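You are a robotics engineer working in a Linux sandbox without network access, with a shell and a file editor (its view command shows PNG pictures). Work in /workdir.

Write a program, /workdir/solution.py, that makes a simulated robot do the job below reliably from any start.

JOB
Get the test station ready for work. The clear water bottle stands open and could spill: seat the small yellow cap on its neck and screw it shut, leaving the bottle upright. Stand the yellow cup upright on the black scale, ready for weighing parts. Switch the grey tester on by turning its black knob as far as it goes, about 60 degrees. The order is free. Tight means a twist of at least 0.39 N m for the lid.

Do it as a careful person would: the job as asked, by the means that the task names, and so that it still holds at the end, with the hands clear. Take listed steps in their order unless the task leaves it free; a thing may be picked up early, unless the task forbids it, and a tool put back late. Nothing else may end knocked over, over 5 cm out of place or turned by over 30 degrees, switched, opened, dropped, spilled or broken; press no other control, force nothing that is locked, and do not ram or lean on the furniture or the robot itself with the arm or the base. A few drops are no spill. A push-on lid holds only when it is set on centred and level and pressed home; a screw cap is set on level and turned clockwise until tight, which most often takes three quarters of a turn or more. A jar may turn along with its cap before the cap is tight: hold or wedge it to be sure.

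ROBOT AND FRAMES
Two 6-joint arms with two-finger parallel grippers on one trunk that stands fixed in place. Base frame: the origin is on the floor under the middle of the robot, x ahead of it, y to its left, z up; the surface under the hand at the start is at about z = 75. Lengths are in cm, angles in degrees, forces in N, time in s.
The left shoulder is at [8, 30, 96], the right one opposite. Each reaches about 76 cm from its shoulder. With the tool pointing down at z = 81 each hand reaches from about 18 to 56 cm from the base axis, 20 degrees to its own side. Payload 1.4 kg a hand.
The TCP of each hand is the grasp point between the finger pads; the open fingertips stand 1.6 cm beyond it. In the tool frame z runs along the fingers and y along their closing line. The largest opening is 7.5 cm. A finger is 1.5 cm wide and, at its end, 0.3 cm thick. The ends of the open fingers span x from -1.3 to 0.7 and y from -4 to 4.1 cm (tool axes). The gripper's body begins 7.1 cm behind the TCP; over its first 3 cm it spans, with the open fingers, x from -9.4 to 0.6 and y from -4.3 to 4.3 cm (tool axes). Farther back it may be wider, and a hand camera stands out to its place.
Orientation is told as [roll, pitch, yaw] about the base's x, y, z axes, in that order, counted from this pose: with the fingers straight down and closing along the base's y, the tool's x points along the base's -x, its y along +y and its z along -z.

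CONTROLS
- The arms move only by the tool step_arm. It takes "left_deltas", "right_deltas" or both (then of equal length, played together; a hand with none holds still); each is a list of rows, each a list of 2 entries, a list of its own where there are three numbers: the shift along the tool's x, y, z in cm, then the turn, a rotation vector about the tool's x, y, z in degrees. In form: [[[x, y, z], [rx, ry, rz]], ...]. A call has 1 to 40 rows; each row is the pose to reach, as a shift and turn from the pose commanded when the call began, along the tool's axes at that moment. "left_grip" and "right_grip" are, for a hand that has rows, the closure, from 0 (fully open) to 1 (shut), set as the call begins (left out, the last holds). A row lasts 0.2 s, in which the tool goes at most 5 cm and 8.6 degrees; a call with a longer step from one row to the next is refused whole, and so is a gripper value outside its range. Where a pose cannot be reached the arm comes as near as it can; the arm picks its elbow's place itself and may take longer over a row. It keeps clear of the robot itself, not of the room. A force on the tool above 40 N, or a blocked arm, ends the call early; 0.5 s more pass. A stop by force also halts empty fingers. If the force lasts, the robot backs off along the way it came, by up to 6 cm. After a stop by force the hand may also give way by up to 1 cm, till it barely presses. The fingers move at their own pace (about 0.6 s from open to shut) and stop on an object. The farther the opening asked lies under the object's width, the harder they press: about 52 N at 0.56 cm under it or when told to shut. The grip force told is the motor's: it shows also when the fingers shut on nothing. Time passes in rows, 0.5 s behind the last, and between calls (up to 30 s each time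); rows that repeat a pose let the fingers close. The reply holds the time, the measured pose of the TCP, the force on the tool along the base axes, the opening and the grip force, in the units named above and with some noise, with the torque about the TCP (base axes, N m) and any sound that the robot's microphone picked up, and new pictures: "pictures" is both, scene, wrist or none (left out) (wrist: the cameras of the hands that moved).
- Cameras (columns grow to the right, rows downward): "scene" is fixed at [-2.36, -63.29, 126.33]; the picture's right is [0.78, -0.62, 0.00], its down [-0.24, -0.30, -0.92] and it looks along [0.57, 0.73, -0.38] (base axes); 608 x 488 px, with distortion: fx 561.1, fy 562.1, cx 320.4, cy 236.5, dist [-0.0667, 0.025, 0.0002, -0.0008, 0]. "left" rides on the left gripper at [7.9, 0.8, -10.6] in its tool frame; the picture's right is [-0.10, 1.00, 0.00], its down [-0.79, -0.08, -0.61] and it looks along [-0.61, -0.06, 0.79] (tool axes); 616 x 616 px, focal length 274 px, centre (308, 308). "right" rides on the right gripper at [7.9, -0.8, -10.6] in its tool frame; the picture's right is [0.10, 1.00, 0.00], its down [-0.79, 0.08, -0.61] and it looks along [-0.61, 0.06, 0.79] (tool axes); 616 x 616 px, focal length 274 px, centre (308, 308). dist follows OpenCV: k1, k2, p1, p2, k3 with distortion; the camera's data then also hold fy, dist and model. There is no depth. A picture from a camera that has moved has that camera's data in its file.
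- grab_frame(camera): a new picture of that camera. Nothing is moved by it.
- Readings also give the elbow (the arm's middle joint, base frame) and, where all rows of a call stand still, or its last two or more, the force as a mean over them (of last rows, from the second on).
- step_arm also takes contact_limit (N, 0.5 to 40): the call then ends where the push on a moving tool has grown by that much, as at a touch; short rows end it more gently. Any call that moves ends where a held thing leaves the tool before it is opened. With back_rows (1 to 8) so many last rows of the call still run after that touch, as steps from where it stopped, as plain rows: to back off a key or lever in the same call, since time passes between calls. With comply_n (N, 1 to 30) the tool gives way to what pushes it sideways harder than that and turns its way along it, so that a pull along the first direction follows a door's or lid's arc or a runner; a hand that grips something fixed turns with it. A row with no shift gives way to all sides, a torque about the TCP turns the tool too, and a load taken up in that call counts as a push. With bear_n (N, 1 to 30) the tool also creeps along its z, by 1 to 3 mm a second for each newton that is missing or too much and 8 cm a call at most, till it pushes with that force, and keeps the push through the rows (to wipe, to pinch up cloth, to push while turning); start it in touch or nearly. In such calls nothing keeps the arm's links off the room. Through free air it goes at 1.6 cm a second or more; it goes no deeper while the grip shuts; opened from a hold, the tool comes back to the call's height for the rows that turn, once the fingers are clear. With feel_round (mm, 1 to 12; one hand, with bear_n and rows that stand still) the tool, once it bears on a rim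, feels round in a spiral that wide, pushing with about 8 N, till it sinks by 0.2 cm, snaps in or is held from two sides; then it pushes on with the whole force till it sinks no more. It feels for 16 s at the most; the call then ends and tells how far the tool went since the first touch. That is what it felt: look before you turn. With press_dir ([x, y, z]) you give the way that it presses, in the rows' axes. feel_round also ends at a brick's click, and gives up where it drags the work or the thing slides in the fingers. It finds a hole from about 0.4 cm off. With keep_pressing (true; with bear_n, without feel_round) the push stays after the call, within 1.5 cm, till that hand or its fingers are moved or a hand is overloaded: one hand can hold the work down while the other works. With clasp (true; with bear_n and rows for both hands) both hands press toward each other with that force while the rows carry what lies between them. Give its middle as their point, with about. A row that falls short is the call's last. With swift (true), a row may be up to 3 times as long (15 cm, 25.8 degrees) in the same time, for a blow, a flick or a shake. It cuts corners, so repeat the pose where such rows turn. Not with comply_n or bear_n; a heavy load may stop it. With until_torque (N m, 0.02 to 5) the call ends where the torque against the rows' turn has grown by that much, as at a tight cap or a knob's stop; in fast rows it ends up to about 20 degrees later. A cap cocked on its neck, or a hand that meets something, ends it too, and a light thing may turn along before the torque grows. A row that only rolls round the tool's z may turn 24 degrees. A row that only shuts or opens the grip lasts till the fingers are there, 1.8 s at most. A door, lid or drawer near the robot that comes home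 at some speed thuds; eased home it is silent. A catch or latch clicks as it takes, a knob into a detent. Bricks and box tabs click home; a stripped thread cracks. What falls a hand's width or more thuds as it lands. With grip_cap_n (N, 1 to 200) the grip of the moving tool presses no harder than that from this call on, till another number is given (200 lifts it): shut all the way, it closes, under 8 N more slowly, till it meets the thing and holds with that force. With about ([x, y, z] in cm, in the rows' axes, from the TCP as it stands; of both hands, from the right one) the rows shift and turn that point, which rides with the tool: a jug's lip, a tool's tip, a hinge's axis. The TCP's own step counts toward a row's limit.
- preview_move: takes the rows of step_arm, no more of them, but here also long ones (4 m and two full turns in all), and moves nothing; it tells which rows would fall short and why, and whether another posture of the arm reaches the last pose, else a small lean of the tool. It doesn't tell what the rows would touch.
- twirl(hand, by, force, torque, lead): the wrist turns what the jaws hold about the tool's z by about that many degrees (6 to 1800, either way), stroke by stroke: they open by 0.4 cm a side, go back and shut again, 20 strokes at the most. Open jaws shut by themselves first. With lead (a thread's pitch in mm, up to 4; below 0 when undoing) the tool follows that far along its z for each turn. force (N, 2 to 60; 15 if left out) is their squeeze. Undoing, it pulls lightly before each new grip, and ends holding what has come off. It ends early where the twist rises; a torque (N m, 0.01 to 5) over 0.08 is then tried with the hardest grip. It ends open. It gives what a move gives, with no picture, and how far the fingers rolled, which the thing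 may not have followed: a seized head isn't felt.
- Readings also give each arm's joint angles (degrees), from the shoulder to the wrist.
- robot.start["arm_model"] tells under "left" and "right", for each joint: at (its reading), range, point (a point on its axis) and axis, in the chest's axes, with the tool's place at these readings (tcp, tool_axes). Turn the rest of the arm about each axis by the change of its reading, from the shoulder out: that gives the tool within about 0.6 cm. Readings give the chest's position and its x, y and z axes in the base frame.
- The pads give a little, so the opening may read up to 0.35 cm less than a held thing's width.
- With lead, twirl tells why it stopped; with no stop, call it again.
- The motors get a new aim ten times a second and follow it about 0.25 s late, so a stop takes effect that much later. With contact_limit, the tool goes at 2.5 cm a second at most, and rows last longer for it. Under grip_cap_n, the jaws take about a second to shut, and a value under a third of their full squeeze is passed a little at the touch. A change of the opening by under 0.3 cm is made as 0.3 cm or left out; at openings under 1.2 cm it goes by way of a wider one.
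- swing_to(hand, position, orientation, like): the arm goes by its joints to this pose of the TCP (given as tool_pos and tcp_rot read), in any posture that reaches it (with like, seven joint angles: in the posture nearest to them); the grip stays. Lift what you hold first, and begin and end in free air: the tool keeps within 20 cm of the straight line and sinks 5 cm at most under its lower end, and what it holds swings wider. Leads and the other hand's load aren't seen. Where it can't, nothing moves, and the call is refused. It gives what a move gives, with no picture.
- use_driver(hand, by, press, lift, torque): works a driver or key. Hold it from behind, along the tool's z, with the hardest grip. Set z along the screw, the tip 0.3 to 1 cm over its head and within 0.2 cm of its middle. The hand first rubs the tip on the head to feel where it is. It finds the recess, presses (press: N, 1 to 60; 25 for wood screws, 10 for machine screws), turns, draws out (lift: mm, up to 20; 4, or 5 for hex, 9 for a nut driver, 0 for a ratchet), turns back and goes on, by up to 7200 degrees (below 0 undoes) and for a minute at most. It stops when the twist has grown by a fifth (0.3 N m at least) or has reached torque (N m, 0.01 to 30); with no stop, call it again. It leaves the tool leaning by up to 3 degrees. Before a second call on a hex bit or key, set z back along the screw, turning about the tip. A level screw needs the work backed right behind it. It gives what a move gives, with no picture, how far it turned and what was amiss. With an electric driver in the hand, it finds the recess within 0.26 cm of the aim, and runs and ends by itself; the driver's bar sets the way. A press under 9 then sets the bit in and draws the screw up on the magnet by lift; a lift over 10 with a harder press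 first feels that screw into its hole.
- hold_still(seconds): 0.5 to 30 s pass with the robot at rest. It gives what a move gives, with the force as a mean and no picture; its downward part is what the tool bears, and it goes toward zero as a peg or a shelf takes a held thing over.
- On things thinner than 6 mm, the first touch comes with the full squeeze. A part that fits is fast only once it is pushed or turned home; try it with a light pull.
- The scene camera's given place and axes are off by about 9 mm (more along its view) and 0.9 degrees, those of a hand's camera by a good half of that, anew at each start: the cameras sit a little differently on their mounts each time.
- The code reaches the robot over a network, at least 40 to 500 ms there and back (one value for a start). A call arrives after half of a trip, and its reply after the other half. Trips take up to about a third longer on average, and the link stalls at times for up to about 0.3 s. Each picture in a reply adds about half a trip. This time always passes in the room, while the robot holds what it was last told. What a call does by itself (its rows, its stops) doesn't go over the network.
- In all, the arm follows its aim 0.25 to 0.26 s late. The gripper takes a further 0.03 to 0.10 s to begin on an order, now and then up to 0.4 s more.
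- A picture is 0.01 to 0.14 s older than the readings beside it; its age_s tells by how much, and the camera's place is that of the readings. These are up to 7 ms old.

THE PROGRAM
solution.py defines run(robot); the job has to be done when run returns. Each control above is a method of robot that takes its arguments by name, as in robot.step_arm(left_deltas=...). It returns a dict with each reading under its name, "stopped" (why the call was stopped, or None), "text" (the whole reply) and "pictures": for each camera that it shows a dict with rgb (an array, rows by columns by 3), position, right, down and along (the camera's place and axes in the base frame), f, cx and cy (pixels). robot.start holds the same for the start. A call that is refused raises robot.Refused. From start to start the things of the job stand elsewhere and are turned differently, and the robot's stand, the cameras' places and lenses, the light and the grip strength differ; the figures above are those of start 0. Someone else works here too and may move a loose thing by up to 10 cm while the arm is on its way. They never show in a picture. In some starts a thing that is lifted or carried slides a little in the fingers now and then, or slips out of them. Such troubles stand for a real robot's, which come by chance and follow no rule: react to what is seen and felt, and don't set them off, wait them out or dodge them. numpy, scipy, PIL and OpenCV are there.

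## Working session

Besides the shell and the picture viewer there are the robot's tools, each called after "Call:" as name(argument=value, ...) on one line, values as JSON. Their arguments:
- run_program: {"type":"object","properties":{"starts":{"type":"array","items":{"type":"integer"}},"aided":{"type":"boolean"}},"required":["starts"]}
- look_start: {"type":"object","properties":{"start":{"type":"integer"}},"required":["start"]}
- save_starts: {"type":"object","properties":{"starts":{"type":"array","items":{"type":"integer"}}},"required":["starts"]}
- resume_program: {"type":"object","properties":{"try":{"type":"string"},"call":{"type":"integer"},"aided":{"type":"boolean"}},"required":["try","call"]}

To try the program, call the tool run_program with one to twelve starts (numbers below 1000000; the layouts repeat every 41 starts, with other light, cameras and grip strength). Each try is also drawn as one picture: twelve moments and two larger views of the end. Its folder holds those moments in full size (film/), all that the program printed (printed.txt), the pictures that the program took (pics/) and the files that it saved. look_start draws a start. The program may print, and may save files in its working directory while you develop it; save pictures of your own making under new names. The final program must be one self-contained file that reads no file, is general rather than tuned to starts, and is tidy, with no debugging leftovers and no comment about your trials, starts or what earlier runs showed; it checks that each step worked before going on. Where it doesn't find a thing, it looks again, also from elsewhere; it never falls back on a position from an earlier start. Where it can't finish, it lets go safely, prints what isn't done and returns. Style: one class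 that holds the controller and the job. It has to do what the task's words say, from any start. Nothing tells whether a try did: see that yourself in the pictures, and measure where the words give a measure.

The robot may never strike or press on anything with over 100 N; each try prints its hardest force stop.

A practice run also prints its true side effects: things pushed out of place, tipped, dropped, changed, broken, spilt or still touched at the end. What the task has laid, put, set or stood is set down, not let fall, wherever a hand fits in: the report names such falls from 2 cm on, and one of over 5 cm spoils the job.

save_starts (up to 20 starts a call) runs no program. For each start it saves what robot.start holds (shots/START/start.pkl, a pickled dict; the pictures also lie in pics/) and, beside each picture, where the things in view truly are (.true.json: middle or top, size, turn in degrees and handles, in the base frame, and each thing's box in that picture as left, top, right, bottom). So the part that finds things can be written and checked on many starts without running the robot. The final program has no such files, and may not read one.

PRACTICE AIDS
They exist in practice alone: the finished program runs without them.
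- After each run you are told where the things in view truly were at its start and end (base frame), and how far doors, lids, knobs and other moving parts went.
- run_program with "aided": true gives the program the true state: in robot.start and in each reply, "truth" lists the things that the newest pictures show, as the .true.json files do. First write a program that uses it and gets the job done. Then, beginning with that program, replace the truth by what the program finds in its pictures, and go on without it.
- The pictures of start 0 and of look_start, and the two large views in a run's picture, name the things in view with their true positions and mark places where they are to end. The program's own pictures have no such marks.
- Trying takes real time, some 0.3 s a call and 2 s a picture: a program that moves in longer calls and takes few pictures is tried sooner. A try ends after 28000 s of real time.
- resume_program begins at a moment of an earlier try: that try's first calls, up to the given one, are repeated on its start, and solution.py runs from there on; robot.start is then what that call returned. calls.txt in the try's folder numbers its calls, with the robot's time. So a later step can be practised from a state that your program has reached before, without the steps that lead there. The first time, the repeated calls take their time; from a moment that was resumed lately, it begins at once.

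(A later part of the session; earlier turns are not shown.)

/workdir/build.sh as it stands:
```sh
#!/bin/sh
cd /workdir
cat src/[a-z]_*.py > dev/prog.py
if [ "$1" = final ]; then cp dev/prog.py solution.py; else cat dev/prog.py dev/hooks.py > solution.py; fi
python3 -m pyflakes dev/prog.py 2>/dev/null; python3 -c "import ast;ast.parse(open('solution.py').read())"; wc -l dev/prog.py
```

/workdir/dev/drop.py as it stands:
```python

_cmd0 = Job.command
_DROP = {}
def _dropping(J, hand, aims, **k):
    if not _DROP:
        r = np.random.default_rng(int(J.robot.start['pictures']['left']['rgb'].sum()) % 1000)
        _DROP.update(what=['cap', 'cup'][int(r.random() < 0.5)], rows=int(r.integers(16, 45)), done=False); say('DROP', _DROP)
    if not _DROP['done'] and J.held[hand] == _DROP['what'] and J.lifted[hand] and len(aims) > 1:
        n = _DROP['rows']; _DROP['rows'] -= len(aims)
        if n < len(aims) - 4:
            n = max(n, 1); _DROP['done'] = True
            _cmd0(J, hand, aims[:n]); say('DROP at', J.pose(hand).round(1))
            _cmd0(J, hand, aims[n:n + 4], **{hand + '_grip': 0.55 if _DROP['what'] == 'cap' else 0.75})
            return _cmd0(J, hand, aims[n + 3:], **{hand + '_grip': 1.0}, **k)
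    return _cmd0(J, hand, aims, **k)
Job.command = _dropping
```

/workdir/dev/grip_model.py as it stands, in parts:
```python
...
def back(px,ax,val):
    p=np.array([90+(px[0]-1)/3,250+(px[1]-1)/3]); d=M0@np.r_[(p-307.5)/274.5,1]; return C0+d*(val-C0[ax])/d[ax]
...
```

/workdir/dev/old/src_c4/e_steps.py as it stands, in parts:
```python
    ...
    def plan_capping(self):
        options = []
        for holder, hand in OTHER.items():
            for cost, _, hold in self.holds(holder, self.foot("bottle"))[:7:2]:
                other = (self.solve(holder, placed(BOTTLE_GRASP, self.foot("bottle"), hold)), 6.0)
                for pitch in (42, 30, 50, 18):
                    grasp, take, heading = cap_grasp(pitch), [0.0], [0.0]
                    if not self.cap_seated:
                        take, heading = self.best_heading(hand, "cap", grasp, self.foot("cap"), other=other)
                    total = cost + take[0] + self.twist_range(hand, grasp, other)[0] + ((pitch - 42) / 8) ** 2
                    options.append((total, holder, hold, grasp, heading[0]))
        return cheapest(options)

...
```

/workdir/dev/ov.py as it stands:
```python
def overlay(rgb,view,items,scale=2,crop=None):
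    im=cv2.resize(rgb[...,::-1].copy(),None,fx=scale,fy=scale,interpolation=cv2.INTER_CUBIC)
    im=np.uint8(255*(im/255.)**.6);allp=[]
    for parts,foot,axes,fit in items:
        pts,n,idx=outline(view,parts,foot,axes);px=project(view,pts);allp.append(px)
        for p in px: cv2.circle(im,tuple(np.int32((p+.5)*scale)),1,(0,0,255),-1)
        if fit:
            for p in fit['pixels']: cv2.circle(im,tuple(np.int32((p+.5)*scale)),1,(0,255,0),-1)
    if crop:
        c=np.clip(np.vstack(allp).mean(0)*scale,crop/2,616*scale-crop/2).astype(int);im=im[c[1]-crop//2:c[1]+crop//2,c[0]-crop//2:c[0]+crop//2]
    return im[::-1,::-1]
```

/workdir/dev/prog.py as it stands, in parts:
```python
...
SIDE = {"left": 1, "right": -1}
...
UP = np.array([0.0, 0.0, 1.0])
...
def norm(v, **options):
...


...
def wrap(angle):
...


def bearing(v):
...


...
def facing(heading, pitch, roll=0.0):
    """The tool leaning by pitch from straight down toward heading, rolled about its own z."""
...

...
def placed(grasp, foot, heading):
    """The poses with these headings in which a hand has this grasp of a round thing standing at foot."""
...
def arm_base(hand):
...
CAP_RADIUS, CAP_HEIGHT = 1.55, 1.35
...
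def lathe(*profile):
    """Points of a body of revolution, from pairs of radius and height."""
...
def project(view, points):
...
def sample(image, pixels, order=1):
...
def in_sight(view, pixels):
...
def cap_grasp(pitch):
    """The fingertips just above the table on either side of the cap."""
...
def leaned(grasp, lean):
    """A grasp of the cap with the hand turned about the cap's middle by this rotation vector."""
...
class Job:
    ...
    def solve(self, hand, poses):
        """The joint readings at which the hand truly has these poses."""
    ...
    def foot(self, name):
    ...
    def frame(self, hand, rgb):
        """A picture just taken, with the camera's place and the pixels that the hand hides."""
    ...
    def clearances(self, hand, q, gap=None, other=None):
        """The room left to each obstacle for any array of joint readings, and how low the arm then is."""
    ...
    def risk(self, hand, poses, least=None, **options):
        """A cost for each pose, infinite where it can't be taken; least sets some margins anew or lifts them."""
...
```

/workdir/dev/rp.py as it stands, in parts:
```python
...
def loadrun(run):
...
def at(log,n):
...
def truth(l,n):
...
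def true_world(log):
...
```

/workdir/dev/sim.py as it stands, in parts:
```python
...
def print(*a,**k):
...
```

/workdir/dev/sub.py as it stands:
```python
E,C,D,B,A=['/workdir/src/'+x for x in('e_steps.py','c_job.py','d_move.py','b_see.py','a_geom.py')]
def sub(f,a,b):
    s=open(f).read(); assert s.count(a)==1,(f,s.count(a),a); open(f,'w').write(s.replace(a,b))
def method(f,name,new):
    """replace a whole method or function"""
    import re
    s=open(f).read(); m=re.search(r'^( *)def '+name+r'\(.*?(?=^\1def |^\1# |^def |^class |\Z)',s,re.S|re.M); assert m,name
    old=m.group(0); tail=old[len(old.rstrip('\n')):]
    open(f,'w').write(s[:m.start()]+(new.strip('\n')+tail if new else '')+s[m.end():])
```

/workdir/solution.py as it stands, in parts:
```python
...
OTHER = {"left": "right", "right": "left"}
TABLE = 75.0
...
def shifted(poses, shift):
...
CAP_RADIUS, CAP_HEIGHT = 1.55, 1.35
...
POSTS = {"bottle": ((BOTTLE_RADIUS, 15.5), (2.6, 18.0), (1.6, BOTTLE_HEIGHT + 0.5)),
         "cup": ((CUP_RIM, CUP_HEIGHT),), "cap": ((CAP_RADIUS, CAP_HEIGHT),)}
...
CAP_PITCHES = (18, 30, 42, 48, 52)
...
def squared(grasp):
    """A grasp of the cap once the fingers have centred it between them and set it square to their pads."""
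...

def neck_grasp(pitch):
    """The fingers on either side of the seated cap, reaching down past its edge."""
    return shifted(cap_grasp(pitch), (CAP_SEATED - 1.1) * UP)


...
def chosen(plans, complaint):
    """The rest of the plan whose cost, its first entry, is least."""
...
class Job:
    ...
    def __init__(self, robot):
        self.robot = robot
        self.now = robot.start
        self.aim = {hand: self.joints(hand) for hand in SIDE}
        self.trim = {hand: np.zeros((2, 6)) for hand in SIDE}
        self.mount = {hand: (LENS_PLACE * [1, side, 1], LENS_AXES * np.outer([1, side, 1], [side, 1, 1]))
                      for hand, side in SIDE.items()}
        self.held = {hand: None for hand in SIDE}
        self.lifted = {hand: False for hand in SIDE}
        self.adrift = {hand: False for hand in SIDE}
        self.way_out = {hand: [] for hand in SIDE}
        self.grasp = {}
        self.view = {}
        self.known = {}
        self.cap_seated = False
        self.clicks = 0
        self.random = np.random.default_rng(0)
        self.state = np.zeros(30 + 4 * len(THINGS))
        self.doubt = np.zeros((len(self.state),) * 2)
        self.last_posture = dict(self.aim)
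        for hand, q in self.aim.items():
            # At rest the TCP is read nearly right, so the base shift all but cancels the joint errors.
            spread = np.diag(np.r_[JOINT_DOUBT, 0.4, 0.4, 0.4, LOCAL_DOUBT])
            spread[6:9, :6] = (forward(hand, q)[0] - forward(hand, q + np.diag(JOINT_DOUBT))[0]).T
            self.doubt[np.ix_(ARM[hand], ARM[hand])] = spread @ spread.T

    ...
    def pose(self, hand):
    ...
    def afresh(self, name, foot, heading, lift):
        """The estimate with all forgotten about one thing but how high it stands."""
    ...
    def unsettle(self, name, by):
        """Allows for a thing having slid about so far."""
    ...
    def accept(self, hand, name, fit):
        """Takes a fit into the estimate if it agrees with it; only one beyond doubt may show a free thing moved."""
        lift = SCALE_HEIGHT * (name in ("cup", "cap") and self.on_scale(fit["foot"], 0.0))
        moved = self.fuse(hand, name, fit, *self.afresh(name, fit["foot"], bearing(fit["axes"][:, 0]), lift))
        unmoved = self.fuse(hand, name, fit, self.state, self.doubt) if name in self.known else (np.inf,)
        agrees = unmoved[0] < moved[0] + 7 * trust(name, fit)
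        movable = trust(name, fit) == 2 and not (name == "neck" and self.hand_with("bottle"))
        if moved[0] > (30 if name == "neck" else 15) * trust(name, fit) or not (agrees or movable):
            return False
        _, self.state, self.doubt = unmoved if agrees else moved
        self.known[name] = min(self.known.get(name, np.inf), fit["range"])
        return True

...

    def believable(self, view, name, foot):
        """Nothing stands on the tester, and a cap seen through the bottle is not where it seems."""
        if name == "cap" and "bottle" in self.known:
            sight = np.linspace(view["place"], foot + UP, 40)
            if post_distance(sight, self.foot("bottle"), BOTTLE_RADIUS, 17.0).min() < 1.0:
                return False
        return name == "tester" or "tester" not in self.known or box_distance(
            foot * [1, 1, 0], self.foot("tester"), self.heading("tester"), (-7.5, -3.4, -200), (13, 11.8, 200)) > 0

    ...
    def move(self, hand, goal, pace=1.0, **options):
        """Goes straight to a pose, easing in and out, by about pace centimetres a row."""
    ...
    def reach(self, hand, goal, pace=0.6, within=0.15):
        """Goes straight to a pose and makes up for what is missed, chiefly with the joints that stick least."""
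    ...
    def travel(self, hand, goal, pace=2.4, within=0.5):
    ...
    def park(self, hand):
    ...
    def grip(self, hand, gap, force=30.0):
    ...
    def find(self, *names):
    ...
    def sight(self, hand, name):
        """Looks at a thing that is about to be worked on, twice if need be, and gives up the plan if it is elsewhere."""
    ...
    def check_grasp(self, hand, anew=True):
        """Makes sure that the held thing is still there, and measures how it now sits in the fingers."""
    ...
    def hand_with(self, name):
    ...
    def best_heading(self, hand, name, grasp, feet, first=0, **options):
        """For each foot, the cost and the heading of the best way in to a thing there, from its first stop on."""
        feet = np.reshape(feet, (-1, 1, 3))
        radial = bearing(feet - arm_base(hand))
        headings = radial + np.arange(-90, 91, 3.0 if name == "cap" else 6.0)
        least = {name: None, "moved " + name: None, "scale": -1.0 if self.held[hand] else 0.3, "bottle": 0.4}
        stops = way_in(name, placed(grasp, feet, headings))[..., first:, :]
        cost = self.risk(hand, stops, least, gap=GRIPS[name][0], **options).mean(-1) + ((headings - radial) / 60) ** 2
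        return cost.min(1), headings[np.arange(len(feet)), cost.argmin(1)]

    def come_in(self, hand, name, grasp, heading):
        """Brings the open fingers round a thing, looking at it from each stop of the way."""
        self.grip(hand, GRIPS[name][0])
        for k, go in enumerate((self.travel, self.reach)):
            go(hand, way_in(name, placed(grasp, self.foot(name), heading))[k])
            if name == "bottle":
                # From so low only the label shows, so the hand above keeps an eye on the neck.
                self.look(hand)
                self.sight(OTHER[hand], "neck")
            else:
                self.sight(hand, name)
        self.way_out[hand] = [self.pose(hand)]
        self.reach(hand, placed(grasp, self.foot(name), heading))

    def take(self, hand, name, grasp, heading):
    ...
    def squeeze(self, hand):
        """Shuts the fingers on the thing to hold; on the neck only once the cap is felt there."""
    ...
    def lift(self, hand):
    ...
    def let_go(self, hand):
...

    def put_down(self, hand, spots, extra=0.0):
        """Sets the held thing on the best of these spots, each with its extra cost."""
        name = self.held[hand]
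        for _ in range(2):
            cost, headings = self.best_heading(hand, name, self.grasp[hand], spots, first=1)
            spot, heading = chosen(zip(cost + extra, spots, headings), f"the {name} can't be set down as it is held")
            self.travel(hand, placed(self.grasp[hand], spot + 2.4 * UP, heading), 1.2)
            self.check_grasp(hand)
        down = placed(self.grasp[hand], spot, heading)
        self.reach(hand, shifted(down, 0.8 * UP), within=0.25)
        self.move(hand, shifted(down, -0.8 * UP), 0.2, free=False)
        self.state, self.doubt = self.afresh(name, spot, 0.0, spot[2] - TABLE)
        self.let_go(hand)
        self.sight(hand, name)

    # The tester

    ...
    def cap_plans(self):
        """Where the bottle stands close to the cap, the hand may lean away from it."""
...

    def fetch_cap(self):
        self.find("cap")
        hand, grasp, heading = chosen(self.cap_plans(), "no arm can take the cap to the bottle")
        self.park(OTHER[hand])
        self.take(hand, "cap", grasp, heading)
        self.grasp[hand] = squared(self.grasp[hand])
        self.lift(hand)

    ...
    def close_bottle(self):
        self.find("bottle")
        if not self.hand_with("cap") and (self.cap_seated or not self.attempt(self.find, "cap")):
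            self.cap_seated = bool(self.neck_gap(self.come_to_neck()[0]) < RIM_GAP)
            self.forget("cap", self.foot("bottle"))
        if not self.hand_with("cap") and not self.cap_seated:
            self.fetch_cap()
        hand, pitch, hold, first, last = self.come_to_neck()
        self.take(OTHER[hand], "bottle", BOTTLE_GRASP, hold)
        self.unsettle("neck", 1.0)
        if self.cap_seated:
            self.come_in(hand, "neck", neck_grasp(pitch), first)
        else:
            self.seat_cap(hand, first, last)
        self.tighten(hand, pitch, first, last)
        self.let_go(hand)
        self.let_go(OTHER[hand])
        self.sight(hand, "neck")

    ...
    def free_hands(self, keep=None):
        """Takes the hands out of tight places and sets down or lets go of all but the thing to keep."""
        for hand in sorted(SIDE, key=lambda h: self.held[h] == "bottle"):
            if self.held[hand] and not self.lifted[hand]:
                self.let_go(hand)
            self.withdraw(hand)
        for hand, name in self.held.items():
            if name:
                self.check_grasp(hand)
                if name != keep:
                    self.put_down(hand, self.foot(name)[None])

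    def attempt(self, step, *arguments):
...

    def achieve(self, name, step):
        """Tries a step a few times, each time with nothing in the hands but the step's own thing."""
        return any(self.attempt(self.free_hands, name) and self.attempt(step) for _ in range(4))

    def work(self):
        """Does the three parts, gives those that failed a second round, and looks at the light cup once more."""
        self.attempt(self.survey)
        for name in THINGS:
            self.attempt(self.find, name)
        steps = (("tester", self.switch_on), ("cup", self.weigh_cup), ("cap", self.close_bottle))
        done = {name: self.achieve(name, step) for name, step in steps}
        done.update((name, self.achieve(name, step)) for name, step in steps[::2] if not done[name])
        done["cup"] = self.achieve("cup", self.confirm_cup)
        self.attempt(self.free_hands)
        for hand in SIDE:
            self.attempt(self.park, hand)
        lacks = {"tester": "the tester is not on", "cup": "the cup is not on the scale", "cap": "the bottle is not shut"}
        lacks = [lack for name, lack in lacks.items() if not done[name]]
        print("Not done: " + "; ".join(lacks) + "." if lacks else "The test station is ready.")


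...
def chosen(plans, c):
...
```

View /tmp/k.png

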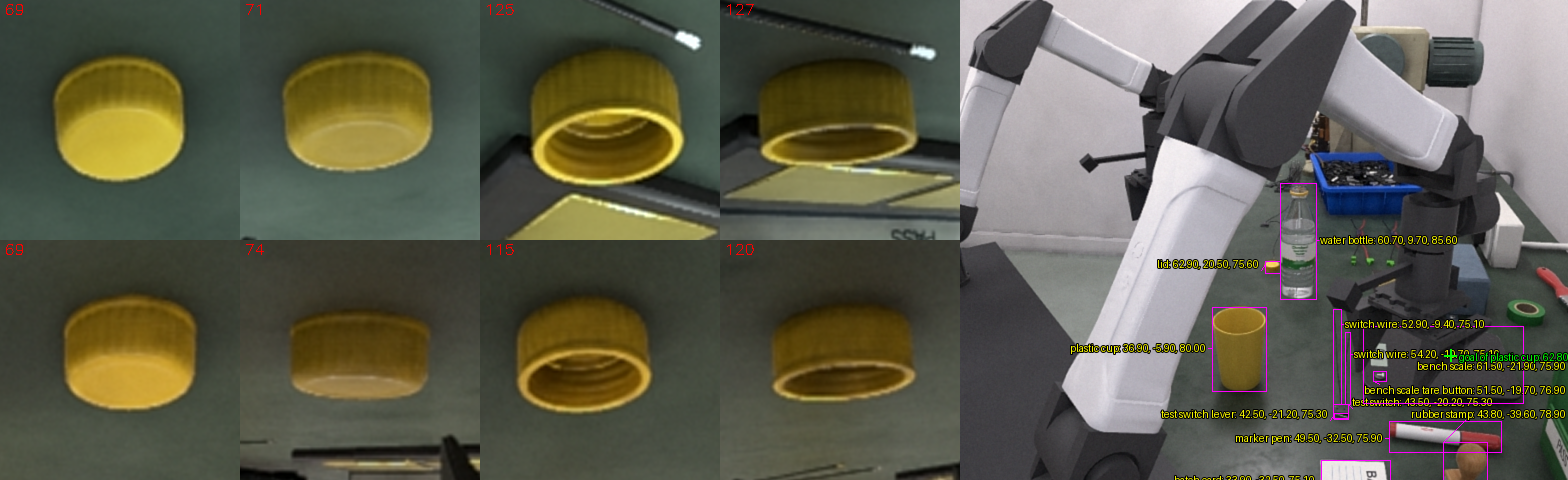

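```bash
cd /workdir; cat > /tmp/e4.py <<'EOF'
exec(open('/workdir/dev/sub.py').read())
method(A,'pose_of','''
def pose_of(tcp, axes):
    """A tool that leans backward has a pitch below zero rather than a roll of half a turn."""
    heading, pitch = bearing(axes[:, 2]), np.degrees(np.arccos(np.clip(-axes[2, 2], -1, 1)))
    roll = bearing(facing(heading, pitch).T @ axes[:, 0])
    return np.r_[tcp, heading, pitch, roll] if abs(roll) < 135 else np.r_[tcp, wrap(heading + 180), -pitch, wrap(roll + 180)]
''')
s=open(B).read()
s+='''

def cap_shade(view, foot):
    """How much darker the middle of the cap's upper side is than its rim, as it is where that side is open."""
    middle, rim = (sample(view["colour"][..., 0], project(view, foot + lathe((r, CAP_HEIGHT)))) for r in (0.8, 1.38))
    return 1 - np.median(middle) / (np.median(rim) + 1)
'''
open(B,'w').write(s)
EOF
python3 /tmp/e4.py; ./build.sh; cat > /tmp/v.py <<'EOF'
exec(open('/workdir/dev/rp.py').read())
import re
up=[];dn=[]
for d in sorted(glob.glob('/workdir/runs/04[0-3]_*')):
    run=d.split('/')[-1]; txt=open(d+'/log.txt').read(); log=None
    for k,m in enumerate(re.finditer(r'== take \w+ cap.*?\n(\d+) +look \w [^\n|]*cap\[',txt,re.S)):
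        log=log or loadrun(run); J,h,rgb,v=at(log,int(m[1])); t=truth([l for l in log if l['n']==int(m[1])][0],'cap')
        if t: (dn if t.get('tilt',0)>90 else up).append(round(float(cap_shade(v,J.foot('cap'))),2))
print(sorted(up));print(dn)
EOF
python3 /tmp/v.py
cat > /tmp/f.py <<'EOF'
exec(open('/workdir/dev/rp.py').read())
for run in ('043_start52002','043_start52050','043_start52062','041_start4129','041_start4134','042_start51061','040_start4124'):
    log=loadrun(run);W=true_world(log)
    n=[l['n'] for l in log if l.get('held',{}).get('left')=='cap' or l.get('held',{}).get('right')=='cap'][1]
    J,h,_,_=at(log,n); g=cap_grasp(52); g2=leaned(g,[0,90,0])
    corners=np.array([W[k][:3] for k in('cup','bottle','cap')])
    w=np.array([(i,j,6-i-j) for i in range(7) for j in range(7-i)])/6; spots=w@corners
    print(run,h,g2,corners[:,:2].ravel())
    for hand in SIDE:
        J.held={x:'cap' if x==hand else None for x in SIDE}
        heads=bearing(spots-arm_base(hand))[:,None]+np.arange(-150,151,10.)
        P=np.stack([placed(x,spots[:,None]+z*UP,heads) for x,z in((g,0.9),(g,3),((g+g2)/2,3),(g2,3),(g2,1.0))],-2)
        c=J.risk(hand,P,{'table':-0.3},gap=5.,other=()).mean(-1); i,j=np.unravel_index(c.argmin(),c.shape)
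        room=J.clearances(hand,J.solve(hand,P[i,j]),other=())[0]
        print('  ',hand,np.isfinite(c).sum(),round(c.min(),1),w[i],round(heads[i,j]-bearing(spots[i]-arm_base(hand))),'table',room['table'],'joints',room['joints'].round())
EOF
python3 /tmp/f.py
```

```text
1502 dev/prog.py
[-0.24, -0.23, -0.22, -0.2, -0.19, -0.18, -0.18, -0.16, -0.16, -0.16, -0.16, -0.16, -0.16, -0.15, -0.15, -0.14, -0.13, -0.13, -0.13, -0.12, -0.12, -0.12, -0.11, -0.11, -0.11, -0.1, -0.1, -0.09, -0.09, -0.08, -0.08, -0.08, -0.08, -0.08, -0.07, -0.07, -0.07, -0.06, -0.05, -0.04, -0.04, -0.04, -0.04]
[0.38, 0.42, 0.38, 0.3, -0.23]
043_start52002 left [  0.98   0.     1.48   0.   -38.     0.  ] [42.4  0.1 52.  12.  62.9 20.5]
   left 0 inf [0. 0. 1.] -150 table [1.14 2.7  2.67 2.37 0.37] joints [-51. -51. -36. -34. -34.]
   right 3 3.6 [1. 0. 0.] 90 table [1.2  3.3  2.94 2.37 0.37] joints [ 6.  6. 30. 17. 20.]
043_start52050 left [  0.98   0.     1.48   0.   -38.     0.  ] [ 35.  -14.8  52.6  18.4  62.9  20.5]
   left 4 3.1 [0.67 0.33 0.  ] -90 table [1.2  3.3  2.94 2.37 0.37] joints [ 4.  4. 28. 12. 12.]
   right 14 1.7 [1. 0. 0.] 80 table [1.2  3.3  2.94 2.37 0.37] joints [12. 12. 42. 24. 27.]
043_start52062 right [  0.98   0.     1.48   0.   -38.     0.  ] [ 47.5 -13.1  35.4 -12.   45.   14. ]
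   left 9 2.0 [0. 0. 1.] 80 table [1.2  3.3  2.94 2.37 0.37] joints [17. 17. 37. 12. 14.]
   right 10 8.5 [0.83 0.   0.17] -90 table [1.2  3.3  2.94 2.37 0.37] joints [ 4.  4. 24.  8. 10.]
041_start4129 left [  0.98   0.     1.48   0.   -38.     0.  ] [ 40.2 -10.5  24.3  14.4  35.   34. ]
   left 70 1.7 [0. 0. 1.] -60 table [1.2  3.3  2.94 2.37 0.37] joints [25. 25. 43. 12. 15.]
   right 17 1.7 [1. 0. 0.] -70 table [1.2  3.3  2.94 2.37 0.37] joints [26. 26. 45. 12. 15.]
041_start4134 left [  0.98   0.     1.48   0.   -38.     0.  ] [ 47.1 -21.   38.7  -6.8  50.   19. ]
   left 9 2.4 [0. 0. 1.] -80 table [1.2  3.3  2.94 2.37 0.37] joints [18. 18. 35.  7.  9.]
   right 0 inf [0. 0. 1.] -150 table [1.26 2.6  1.39 2.37 0.37] joints [-52. -52. -37. -37. -37.]
042_start51061 left [  0.98   0.     1.48   0.   -38.     0.  ] [ 26.  -12.7  50.7  24.   59.4  17. ]
   left 21 1.7 [0.67 0.33 0.  ] -80 table [1.2  3.3  2.94 2.37 0.37] joints [14. 14. 36. 12. 15.]
   right 23 1.7 [0.67 0.17 0.17] -80 table [1.2  3.3  2.94 2.37 0.37] joints [14. 14. 37. 14. 16.]
040_start4124 right [  0.98   0.     1.48   0.   -38.     0.  ] [ 22.4 -29.4  41.4 -29.   59.  -35. ]
   left 0 inf [0. 0. 1.] -150 table [1.14 2.25 0.06 2.35 0.78] joints [-50. -50. -37. -38. -38.]
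   right 10 4.0 [0.83 0.17 0.  ] 70 table [1.2  3.3  2.94 2.37 0.37] joints [ 8.  8. 21. 28. 32.]
```

```bash
cd /workdir; cat > /tmp/m.py <<'EOF'
exec(open('/workdir/dev/rp.py').read())
ims=[]
xs,ys=np.arange(85,10,-0.4),np.arange(60,-60,-0.4)
G=np.stack(np.meshgrid(xs,ys,[75.],indexing='ij'),-1)[:,:,0]
for run in ('043_start52002','042_start51061','043_start52062','040_start4124','041_start4129','042_start51001'):
    log=loadrun(run); ns=[l['n'] for l in log if l['pics'] and l['n']][:10]; last=[l for l in log if l['pics'] and l['n']>ns[-1]][0]
    S=[]
    for n in ns:
        J,h,rgb,v=at(log,n); J.state=last['state'].copy(); J.state[9:15]=0;J.state[24:30]=0; J.mount=last['mount']; v=J.frame(h,rgb)
        px=project(v,G); ok=in_sight(v,px)&(norm(G-v['place'])<55)
        S.append(np.where(ok[...,None],np.stack([sample(v['colour'][...,k],px) for k in range(3)],-1),np.nan))
    im=np.uint8(np.clip(np.nan_to_num(np.nanmedian(S,0))*1.5,0,255)).copy()
    for y in(30,-30): cv2.circle(im,(int((60-y)/.4),int((85-6)/.4)),int(42/.4),(255,0,0))
    ims.append(im)
cv2.imwrite('/tmp/k.png',np.vstack([np.hstack(ims[:3]),np.hstack(ims[3:])])[...,::-1])
EOF
python3 /tmp/m.py 2>/dev/null
```

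```text
(no output)
```

View /tmp/k.png

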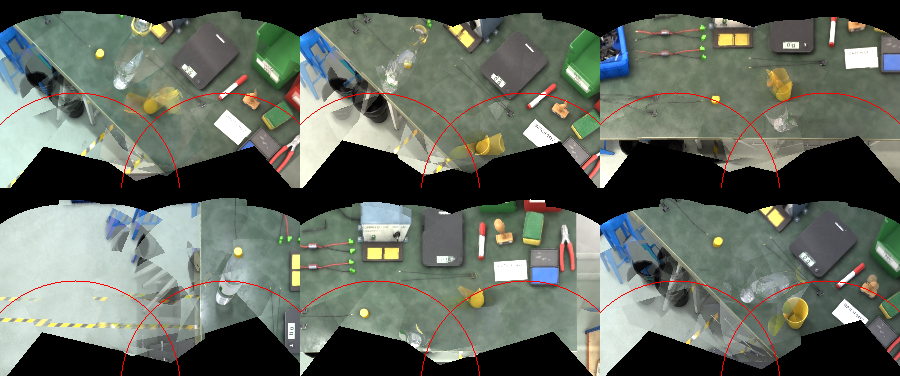

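```bash
cd /workdir; cat > /tmp/e5.py <<'EOF'
exec(open('/workdir/dev/sub.py').read())
sub(C,'''def neck_grasp(pitch):''','''def tipping(foot, heading, turn, lift):
    """The poses in which a hand has tipped the cap so far about its closing line and holds it that much higher."""
    return placed(leaned(cap_grasp(CAP_PITCHES[-1]), [0, turn, 0]), foot + lift * UP, heading)


def neck_grasp(pitch):''')
sub(C,"        self.cap_seated = False\n","        self.first_places = {}\n        self.cap_open = False\n        self.cap_seated = False\n")
sub(C,'''(30 if name == "neck" else 15)''','''(30 if name in ("neck", "cap") else 15)''')
sub(C,'''    def believable(self''','''    def bare_spots(self):
        """Places on the bench between those at which the loose things first stood."""
        corners = np.reshape([foot for foot in self.first_places.values() if foot[2] < TABLE + 1], (-1, 3))
        return self.random.dirichlet(np.full(len(corners), 0.3), 80) @ corners

    def believable(self''')
sub(E,'''        least = {name: None, "moved " + name: None, "scale": -1.0 if self.held[hand] else 0.3, "bottle": 0.4}
''','''        least = {name: None, "moved " + name: None, "scale": 0.3, "bottle": 0.4}
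        if self.held[hand]:
            least.update(scale=-1.0, table=-0.6)
''')
sub(E,'''                self.sight(hand, name)
        self.way_out[hand] = [self.pose(hand)]''','''                self.sight(hand, name)
            if name == "cap" and k == 0:
                self.cap_open = bool(cap_shade(self.view[hand], self.foot(name)) > 0.13)
        self.way_out[hand] = [self.pose(hand)]''')
method(E,'put_down','''
    def put_down(self, hand, spots, extra=0.0):
        """Sets the held thing on the best of these spots, each with its extra cost."""
        name = self.held[hand]
        for _ in range(2):
            cost, headings = self.best_heading(hand, name, self.low_grasp(hand), spots, first=1)
            spot, heading = chosen(zip(cost + extra, spots, headings), f"the {name} can't be set down as it is held")
            self.travel(hand, placed(self.low_grasp(hand), spot + 2.4 * UP, heading), 1.2)
            self.check_grasp(hand)
        down = placed(self.low_grasp(hand), spot, heading)
        self.reach(hand, shifted(down, 0.8 * UP), within=0.25)
        self.move(hand, shifted(down, -0.8 * UP), 0.2, free=False)
        self.state, self.doubt = self.afresh(name, spot, 0.0, spot[2] - TABLE)
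        self.let_go(hand)
        self.sight(hand, name)
''')
sub(E,'''    def put_down(self''','''    def low_grasp(self, hand):
        """The grasp to set a thing down with: the cap leans a little rather than the camera meeting the bench."""
        grasp = self.grasp[hand]
        return leaned(grasp, [0, max(grasp[4] - 46, 0), 0]) if self.held[hand] == "cap" else grasp

    def put_down(self''')
method(E,'fetch_cap','''
    def tipping_plans(self, carrier):
        """For each hand, the best bare place and heading at which it can tip the cap from side to side."""
        spots = self.bare_spots()
        carrying = self.best_heading(carrier, "cap", self.low_grasp(carrier), spots, first=1, other=())[0]
        for hand, turn in itertools.product(SIDE, (-100, -80, -60, 60, 80, 100)):
            headings = bearing(spots - arm_base(hand)) + turn
            poses = np.stack([tipping(spots, headings, *stop) for stop in ((0, 7), (0, 0), (45, 2.5), (90, 1))], 1)
            cost = carrying + self.risk(hand, poses, {"cap": None}, gap=6.0, other=()).mean(1)
            yield cost.min(), hand, spots[cost.argmin()], headings[cost.argmin()]

    def tip_cap(self, hand, heading, turn, rest):
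        """Lifts the cap a little, tips it, lets it go at the height where it rests, and swings the open hand back."""
        foot = self.foot("cap")
        self.move(hand, tipping(foot, heading, 0, 2.5), 0.5)
        self.move(hand, tipping(foot, heading, turn, 2.5), 2.0)
        self.reach(hand, tipping(foot, heading, turn, rest + 0.3))
        self.move(hand, tipping(foot, heading, turn, rest - 0.3), 0.15, free=False)
        self.grip(hand, 6.0)
        self.move(hand, tipping(foot, heading, 45, 1.6), 1.5)
        self.move(hand, tipping(foot, heading, 0, 1.6), 1.5)

    def turn_cap_over(self, carrier):
        """Takes the cap to a bare place, stands it on its edge, takes it anew and tips it on to its open side."""
        hand, spot, heading = chosen(self.tipping_plans(carrier), "there is no room to turn the cap over")
        self.put_down(carrier, spot[None])
        self.park(OTHER[hand])
        self.take(hand, "cap", cap_grasp(CAP_PITCHES[-1]), heading)
        if self.cap_open:
            self.tip_cap(hand, heading, 90, CAP_RADIUS - CAP_HEIGHT / 2)
            self.reach(hand, tipping(self.foot("cap"), heading, 0, 0.45))
            self.squeeze(hand)
            self.tip_cap(hand, heading, 70, 0.4)
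            self.unsettle("cap", 1.0)
        self.let_go(hand)

    def fetch_cap(self):
        """Ends with the cap in a hand, its open side down."""
        for _ in range(3):
            if not self.hand_with("cap"):
                self.find("cap")
                hand, grasp, heading = chosen(self.cap_plans(), "no arm can take the cap to the bottle")
                self.park(OTHER[hand])
                self.take(hand, "cap", grasp, heading)
                self.grasp[hand] = squared(self.grasp[hand])
                self.lift(hand)
            if not self.cap_open:
                return
            self.turn_cap_over(self.hand_with("cap"))
        raise RuntimeError("the cap stays open side up")
''')
sub(E,'''        if not self.hand_with("cap") and not self.cap_seated:
            self.fetch_cap()''','''        if not self.cap_seated:
            self.fetch_cap()''')
sub(E,'''                    self.put_down(hand, self.foot(name)[None])''','''                    spots = np.vstack([self.foot(name), self.bare_spots()])
                    self.put_down(hand, spots, norm(spots - self.foot(name)) / 2)''')
method(E,'achieve','''
    def achieve(self, name, step):
        """Tries a step a few times; its own thing stays in the hand, but is taken anew for the third try."""
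        return any(self.attempt(self.free_hands, keep) and self.attempt(step) for keep in (name, name, None, name))
''')
sub(E,'''            self.attempt(self.find, name)
''','''            self.attempt(self.find, name)
        self.first_places = {name: self.foot(name) for name in POSTS if name in self.known}
''')
EOF
python3 /tmp/e5.py; ./build.sh; sed -i "s/what=\['cap', 'cup'\]\[int(r.random() < 0.5)\]/what='cap'/" dev/drop.py; cat dev/drop.py >> solution.py; grep -n "== take left cap" -A4 runs/043_start52050/log.txt | tail -5 | cut -c1-150;  grep -n "== take left cap" -A4 runs/043_start52002/log.txt | grep "take\|look" | cut -c1-100
```

```text
1567 dev/prog.py
177:== take left cap [-0.81 0.  1.66 0.  52.  0. ] -79.86752340754246
178-112 256s grip l 4.7 -> 4.68 0.2
179-112  route 0.6s 2 
180-113 260s go l [46.9 31.3 98. -72.2 44.9  4.4] miss [-0.01 -0.05 -0.04] [0.4 -0.4 0.3] F [-3 -3 -2] Tz 0.03 -0.08 gap 4.68 
181-114 262s go l [59.6 27.3 83.4 -79.7 51.6 -0.3] miss [-0.01 0.11 -0.22] [0.1 -0.4 -0.3] F [-8 -3 2] Tz 0.01 -0.05 gap 4.68 
103:== take left cap [-0.65 0.  1.78 0.  42.  0. ] -48.40524161533713
107-69  look l cap[0.11 0.01] cup[0.26 -0.3 ] | cup:1.0:7 cup:1.0:7 cap:1.0:14 cap:1.0:17
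199:== take left cap [-0.81 0.  1.66 0.  52.  0. ] -4.2954377617979205
218:== take left cap [-0.81 0.  1.66 0.  52.  0. ] -7.2321688691374035
240:== take left cap [-0.81 0.  1.66 0.  52.  0. ] -7.232976569690354
```

Call:
run_program(starts=[52002,52050], aided=true)

```text
start 52002: the program ran to its end; ended at 530 s after 224 calls; force stops 0; side effects: none; picture: runs/044_start52002/film.png
truly, at the start (base frame, cm): plastic cup middle [42.4, 0.1, 80.0], turned -147.0 degrees; bench scale pan top [62.8, -23.2, 76.8], turned -135.0 degrees; tester power knob middle [74.2, -6.6, 79.0], turned to 0.0 degrees (shut 0.0, open 60.0); water bottle middle [52.0, 12.0, 85.6], turned 142.0 degrees; batch card middle [33.9, -32.5, 75.1], turned -131.0 degrees; rubber stamp middle [43.8, -39.6, 78.9], turned -125.0 degrees; test switch lever middle [42.5, -21.2, 75.3], turned to -0.0 degrees (shut 0.0, open 16.0); marker pen middle [49.5, -32.5, 75.9], turned -50.0 degrees; test switch middle [43.5, -20.2, 75.3], turned -135.0 degrees; bench scale tare button middle [51.5, -19.7, 76.9], slid to -0.0 (shut 0.0, open 0.2); sponge middle [38.2, -49.5, 76.6]; ink pad middle [25.3, -42.6, 75.8], turned -135.0 degrees; bench scale middle [61.5, -21.9, 75.9], turned -135.0 degrees; switch wire middle [54.2, -10.7, 75.1]; switch wire middle [52.9, -9.4, 75.1]; lid middle [62.9, 20.5, 75.6], turned -135.0 degrees
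truly, at the end (base frame, cm): plastic cup middle [63.4, -23.2, 81.8], turned 169.0 degrees; bench scale pan top [62.8, -23.2, 76.8], turned -135.0 degrees; tester power knob middle [74.2, -6.6, 79.0], turned to 60.0 degrees (shut 0.0, open 60.0); water bottle middle [52.1, 12.0, 85.6], turned 139.0 degrees; ink pad middle [25.3, -42.6, 75.8], turned -135.0 degrees; batch card middle [33.9, -32.5, 75.1], turned -131.0 degrees; rubber stamp middle [43.8, -39.6, 78.9], turned -125.0 degrees; sponge middle [38.2, -49.5, 76.6]; pliers middle [24.0, -54.0, 75.8], turned -40.0 degrees; marker pen middle [49.5, -32.5, 75.9], turned -50.0 degrees; lid middle [52.1, 12.0, 96.0], turned 34.0 degrees; test switch lever middle [42.5, -21.2, 75.3], turned to -0.0 degrees (shut 0.0, open 16.0); test switch middle [43.5, -20.2, 75.3], turned -135.0 degrees; bench scale tare button middle [51.5, -19.7, 76.9], slid to -0.0 (shut 0.0, open 0.2); parts bin middle [49.1, -66.1, 81.2], turned -135.0 degrees; parts bin middle [61.9, -53.4, 81.2], turned -135.0 degrees
truly, parts that move: tester power knob turns from 0 (shut) to 60 (open) degrees: 0 at the start, 0 to 60 on the way, 60 at the end; test switch lever turns from 0 (shut) to 16 (open) degrees: -0 at the start, -0 to -0 on the way, -0 at the end; bench scale tare button slides from 0 (shut) to 2 (open) mm: -0 at the start, -0 to -0 on the way, -0 at the end; first switch lever turns from 0 (shut) to 16 (open) degrees: -0 at the start, -0 to -0 on the way, -0 at the end
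Trouble: the cup is not where it was.
Trouble: the cap has slipped out of the fingers.
The test station is ready.

start 52050: the program ran to its end; ended at 450 s after 216 calls; force stops 0; side effects: none; picture: runs/044_start52050/film.png
truly, at the start (base frame, cm): plastic cup middle [35.0, -14.8, 80.0], turned -62.0 degrees; bench scale pan top [62.8, -23.2, 76.8], turned -135.0 degrees; tester power knob middle [74.2, -6.6, 79.0], turned to 0.0 degrees (shut 0.0, open 60.0); water bottle middle [52.6, 18.4, 85.6], turned 88.0 degrees; batch card middle [33.9, -32.5, 75.1], turned -131.0 degrees; rubber stamp middle [43.8, -39.6, 78.9], turned -125.0 degrees; test switch lever middle [42.5, -21.2, 75.3], turned to -0.0 degrees (shut 0.0, open 16.0); marker pen middle [49.5, -32.5, 75.9], turned -50.0 degrees; test switch middle [43.5, -20.2, 75.3], turned -135.0 degrees; bench scale tare button middle [51.5, -19.7, 76.9], slid to -0.0 (shut 0.0, open 0.2); sponge middle [38.2, -49.5, 76.6]; ink pad middle [25.3, -42.6, 75.8], turned -135.0 degrees; bench scale middle [61.5, -21.9, 75.9], turned -135.0 degrees; switch wire middle [54.2, -10.7, 75.1]; lid middle [62.9, 20.5, 75.6], turned -135.0 degrees; switch wire middle [52.9, -9.4, 75.1]
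truly, at the end (base frame, cm): plastic cup middle [63.5, -23.1, 81.8], turned -91.0 degrees; bench scale pan top [62.8, -23.2, 76.8], turned -135.0 degrees; tester power knob middle [74.2, -6.6, 79.0], turned to 60.0 degrees (shut 0.0, open 60.0); water bottle middle [52.7, 18.3, 85.6], turned 87.0 degrees; ink pad middle [25.3, -42.6, 75.8], turned -135.0 degrees; batch card middle [33.9, -32.5, 75.1], turned -131.0 degrees; rubber stamp middle [43.8, -39.6, 78.9], turned -125.0 degrees; sponge middle [38.2, -49.5, 76.6]; lid middle [52.7, 18.3, 96.0], turned -33.0 degrees; pliers middle [24.0, -54.0, 75.8], turned -40.0 degrees; marker pen middle [49.5, -32.5, 75.9], turned -50.0 degrees; test switch lever middle [42.5, -21.2, 75.3], turned to -0.0 degrees (shut 0.0, open 16.0); test switch middle [43.5, -20.2, 75.3], turned -135.0 degrees; bench scale tare button middle [51.5, -19.7, 76.9], slid to -0.0 (shut 0.0, open 0.2); parts bin middle [49.1, -66.1, 81.2], turned -135.0 degrees; parts bin middle [61.9, -53.4, 81.2], turned -135.0 degrees
truly, parts that move: tester power knob turns from 0 (shut) to 60 (open) degrees: 0 at the start, 0 to 60 on the way, 60 at the end; test switch lever turns from 0 (shut) to 16 (open) degrees: -0 at the start, -0 to -0 on the way, -0 at the end; bench scale tare button slides from 0 (shut) to 2 (open) mm: -0 at the start, -0 to -0 on the way, -0 at the end; first switch lever turns from 0 (shut) to 16 (open) degrees: -0 at the start, -0 to -0 on the way, -0 at the end; tenth switch lever turns from 0 (shut) to 16 (open) degrees: -0 at the start, -0 to -0 on the way, -0 at the end
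Trouble: the cup has been moved.
Trouble: the cap has slipped out of the fingers.
The test station is ready.
```

```bash
cd /workdir; ls runs | tail -8; grep "== turn_cap_over\|true cap\|DROP\|EVENT\|!!" runs/044*/log.txt | head -60; wc -l src/*.py; cat dev/drop.py
```

```text
043_start52002
043_start52014
043_start52026
043_start52038
043_start52050
043_start52062
044_start52002
044_start52050
runs/044_start52002/log.txt:DROP {'what': 'cap', 'rows': 25, 'done': False}
runs/044_start52002/log.txt:EVENT cup moved [42.4 0.1 80. ] -> [36.7 1.3 80. ] tilt 0 calls 42 46
runs/044_start52002/log.txt:!! take the cup is not where it was
runs/044_start52002/log.txt:   true cap [62.8, 20.5, 79.4] -135.0 0 
runs/044_start52002/log.txt:DROP at [57.2 17.4 101.9 -36.5 41.3 -0.5]
runs/044_start52002/log.txt:   true cap [57.6, 16.8, 75.6] -123.0 0 
runs/044_start52002/log.txt:   true cap [57.6, 16.8, 75.6] -123.0 0 
runs/044_start52002/log.txt:   true cap [57.6, 16.8, 75.6] -123.0 0 
runs/044_start52002/log.txt:   true cap [57.6, 16.8, 75.6] -123.0 0 
runs/044_start52002/log.txt:   true cap [57.6, 16.8, 75.6] -123.0 0 
runs/044_start52002/log.txt:   true cap [57.6, 16.8, 75.6] -123.0 0 
runs/044_start52002/log.txt:!! check_grasp the cap has slipped out of the fingers
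runs/044_start52002/log.txt:   true cap [58.3, 16.8, 80.6] -122.0 2 
runs/044_start52002/log.txt:   true cap [51.9, 12.0, 99.3] -53.0 1 
runs/044_start52002/log.txt:   true cap [51.9, 12.0, 99.2] -53.0 1 
runs/044_start52002/log.txt:   true cap [51.9, 12.0, 99.2] -53.0 1 
runs/044_start52002/log.txt:   true cap [51.9, 12.0, 99.1] -53.0 1 
runs/044_start52002/log.txt:   true cap [51.9, 12.0, 99.1] -53.0 1 
runs/044_start52002/log.txt:   true cap [51.9, 11.8, 99.7] -53.0 0 
runs/044_start52002/log.txt:   true cap [52.1, 12.3, 98.0] -53.0 0 
runs/044_start52002/log.txt:   true cap [52.3, 12.1, 96.2] -117.0 1 
runs/044_start52002/log.txt:   true cap [52.3, 12.2, 96.2] -117.0 1 
runs/044_start52002/log.txt:   true cap [52.1, 12.2, 96.2] 179.0 0 
runs/044_start52002/log.txt:   true cap [52.2, 12.2, 96.2] 179.0 0 
runs/044_start52002/log.txt:   true cap [52.3, 12.1, 96.1] 114.0 0 
runs/044_start52002/log.txt:   true cap [52.3, 12.1, 96.1] 115.0 0 
runs/044_start52002/log.txt:   true cap [52.3, 12.1, 96.0] 51.0 0 
runs/044_start52002/log.txt:   true cap [52.2, 12.1, 96.0] 51.0 0 
runs/044_start52002/log.txt:   true cap [52.1, 12.0, 96.0] 34.0 0 
runs/044_start52002/log.txt:   true cap [52.1, 12.0, 96.0] 34.0 0 
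runs/044_start52050/log.txt:DROP {'what': 'cap', 'rows': 18, 'done': False}
runs/044_start52050/log.txt:EVENT cup moved [35. -14.8 80. ] -> [32.6 -9.4 80. ] tilt 0 calls 42 44
runs/044_start52050/log.txt:!! take the cup has been moved
runs/044_start52050/log.txt:   true cap [62.9, 20.5, 79.6] -135.0 1 
runs/044_start52050/log.txt:DROP at [57.3 31.3 92.5 -66.9 40.9  0.5]
runs/044_start52050/log.txt:   true cap [57.4, 33.4, 75.6] -131.0 0 
runs/044_start52050/log.txt:   true cap [57.4, 33.4, 75.6] -131.0 0 
runs/044_start52050/log.txt:   true cap [57.4, 33.4, 75.6] -131.0 0 
runs/044_start52050/log.txt:   true cap [57.4, 33.4, 75.6] -131.0 0 
runs/044_start52050/log.txt:   true cap [57.4, 33.4, 75.6] -131.0 0 
runs/044_start52050/log.txt:   true cap [57.4, 33.4, 75.6] -131.0 0 
runs/044_start52050/log.txt:!! check_grasp the cap has slipped out of the fingers
runs/044_start52050/log.txt:   true cap [57.6, 33.4, 79.7] -131.0 0 
runs/044_start52050/log.txt:   true cap [52.5, 18.5, 100.0] -126.0 0 
runs/044_start52050/log.txt:   true cap [52.4, 18.5, 100.0] -126.0 1 
runs/044_start52050/log.txt:   true cap [52.4, 18.5, 100.0] -126.0 1 
runs/044_start52050/log.txt:   true cap [52.4, 18.5, 100.0] -126.0 1 
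runs/044_start52050/log.txt:   true cap [52.4, 18.5, 100.0] -126.0 1 
runs/044_start52050/log.txt:   true cap [52.3, 18.5, 100.2] -126.0 0 
runs/044_start52050/log.txt:   true cap [52.3, 18.4, 98.1] -126.0 0 
runs/044_start52050/log.txt:   true cap [52.7, 18.3, 96.2] 170.0 0 
runs/044_start52050/log.txt:   true cap [52.7, 18.3, 96.2] 170.0 0 
runs/044_start52050/log.txt:   true cap [52.8, 18.3, 96.2] 105.0 0 
runs/044_start52050/log.txt:   true cap [52.7, 18.3, 96.2] 105.0 0 
runs/044_start52050/log.txt:   true cap [52.8, 18.3, 96.1] 39.0 0 
runs/044_start52050/log.txt:   true cap [52.8, 18.3, 96.1] 39.0 0 
runs/044_start52050/log.txt:   true cap [52.8, 18.3, 96.0] -23.0 0 
runs/044_start52050/log.txt:   true cap [52.8, 18.3, 96.0] -23.0 0 
runs/044_start52050/log.txt:   true cap [52.7, 18.3, 96.0] -33.0 0 
runs/044_start52050/log.txt:   true cap [52.7, 18.3, 96.0] -33.0 0 
  186 src/a_geom.py
  338 src/b_see.py
  305 src/c_job.py
  319 src/d_move.py
  419 src/e_steps.py
 1567 total

_cmd0 = Job.command
_DROP = {}
def _dropping(J, hand, aims, **k):
    if not _DROP:
        r = np.random.default_rng(int(J.robot.start['pictures']['left']['rgb'].sum()) % 1000)
        _DROP.update(what='cap', rows=int(r.integers(16, 45)), done=False); say('DROP', _DROP)
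    if not _DROP['done'] and J.held[hand] == _DROP['what'] and J.lifted[hand] and len(aims) > 1:
        n = _DROP['rows']; _DROP['rows'] -= len(aims)
        if n < len(aims) - 4:
            n = max(n, 1); _DROP['done'] = True
            _cmd0(J, hand, aims[:n]); say('DROP at', J.pose(hand).round(1))
            _cmd0(J, hand, aims[n:n + 4], **{hand + '_grip': 0.55 if _DROP['what'] == 'cap' else 0.75})
            return _cmd0(J, hand, aims[n + 3:], **{hand + '_grip': 1.0}, **k)
    return _cmd0(J, hand, aims, **k)
Job.command = _dropping
```

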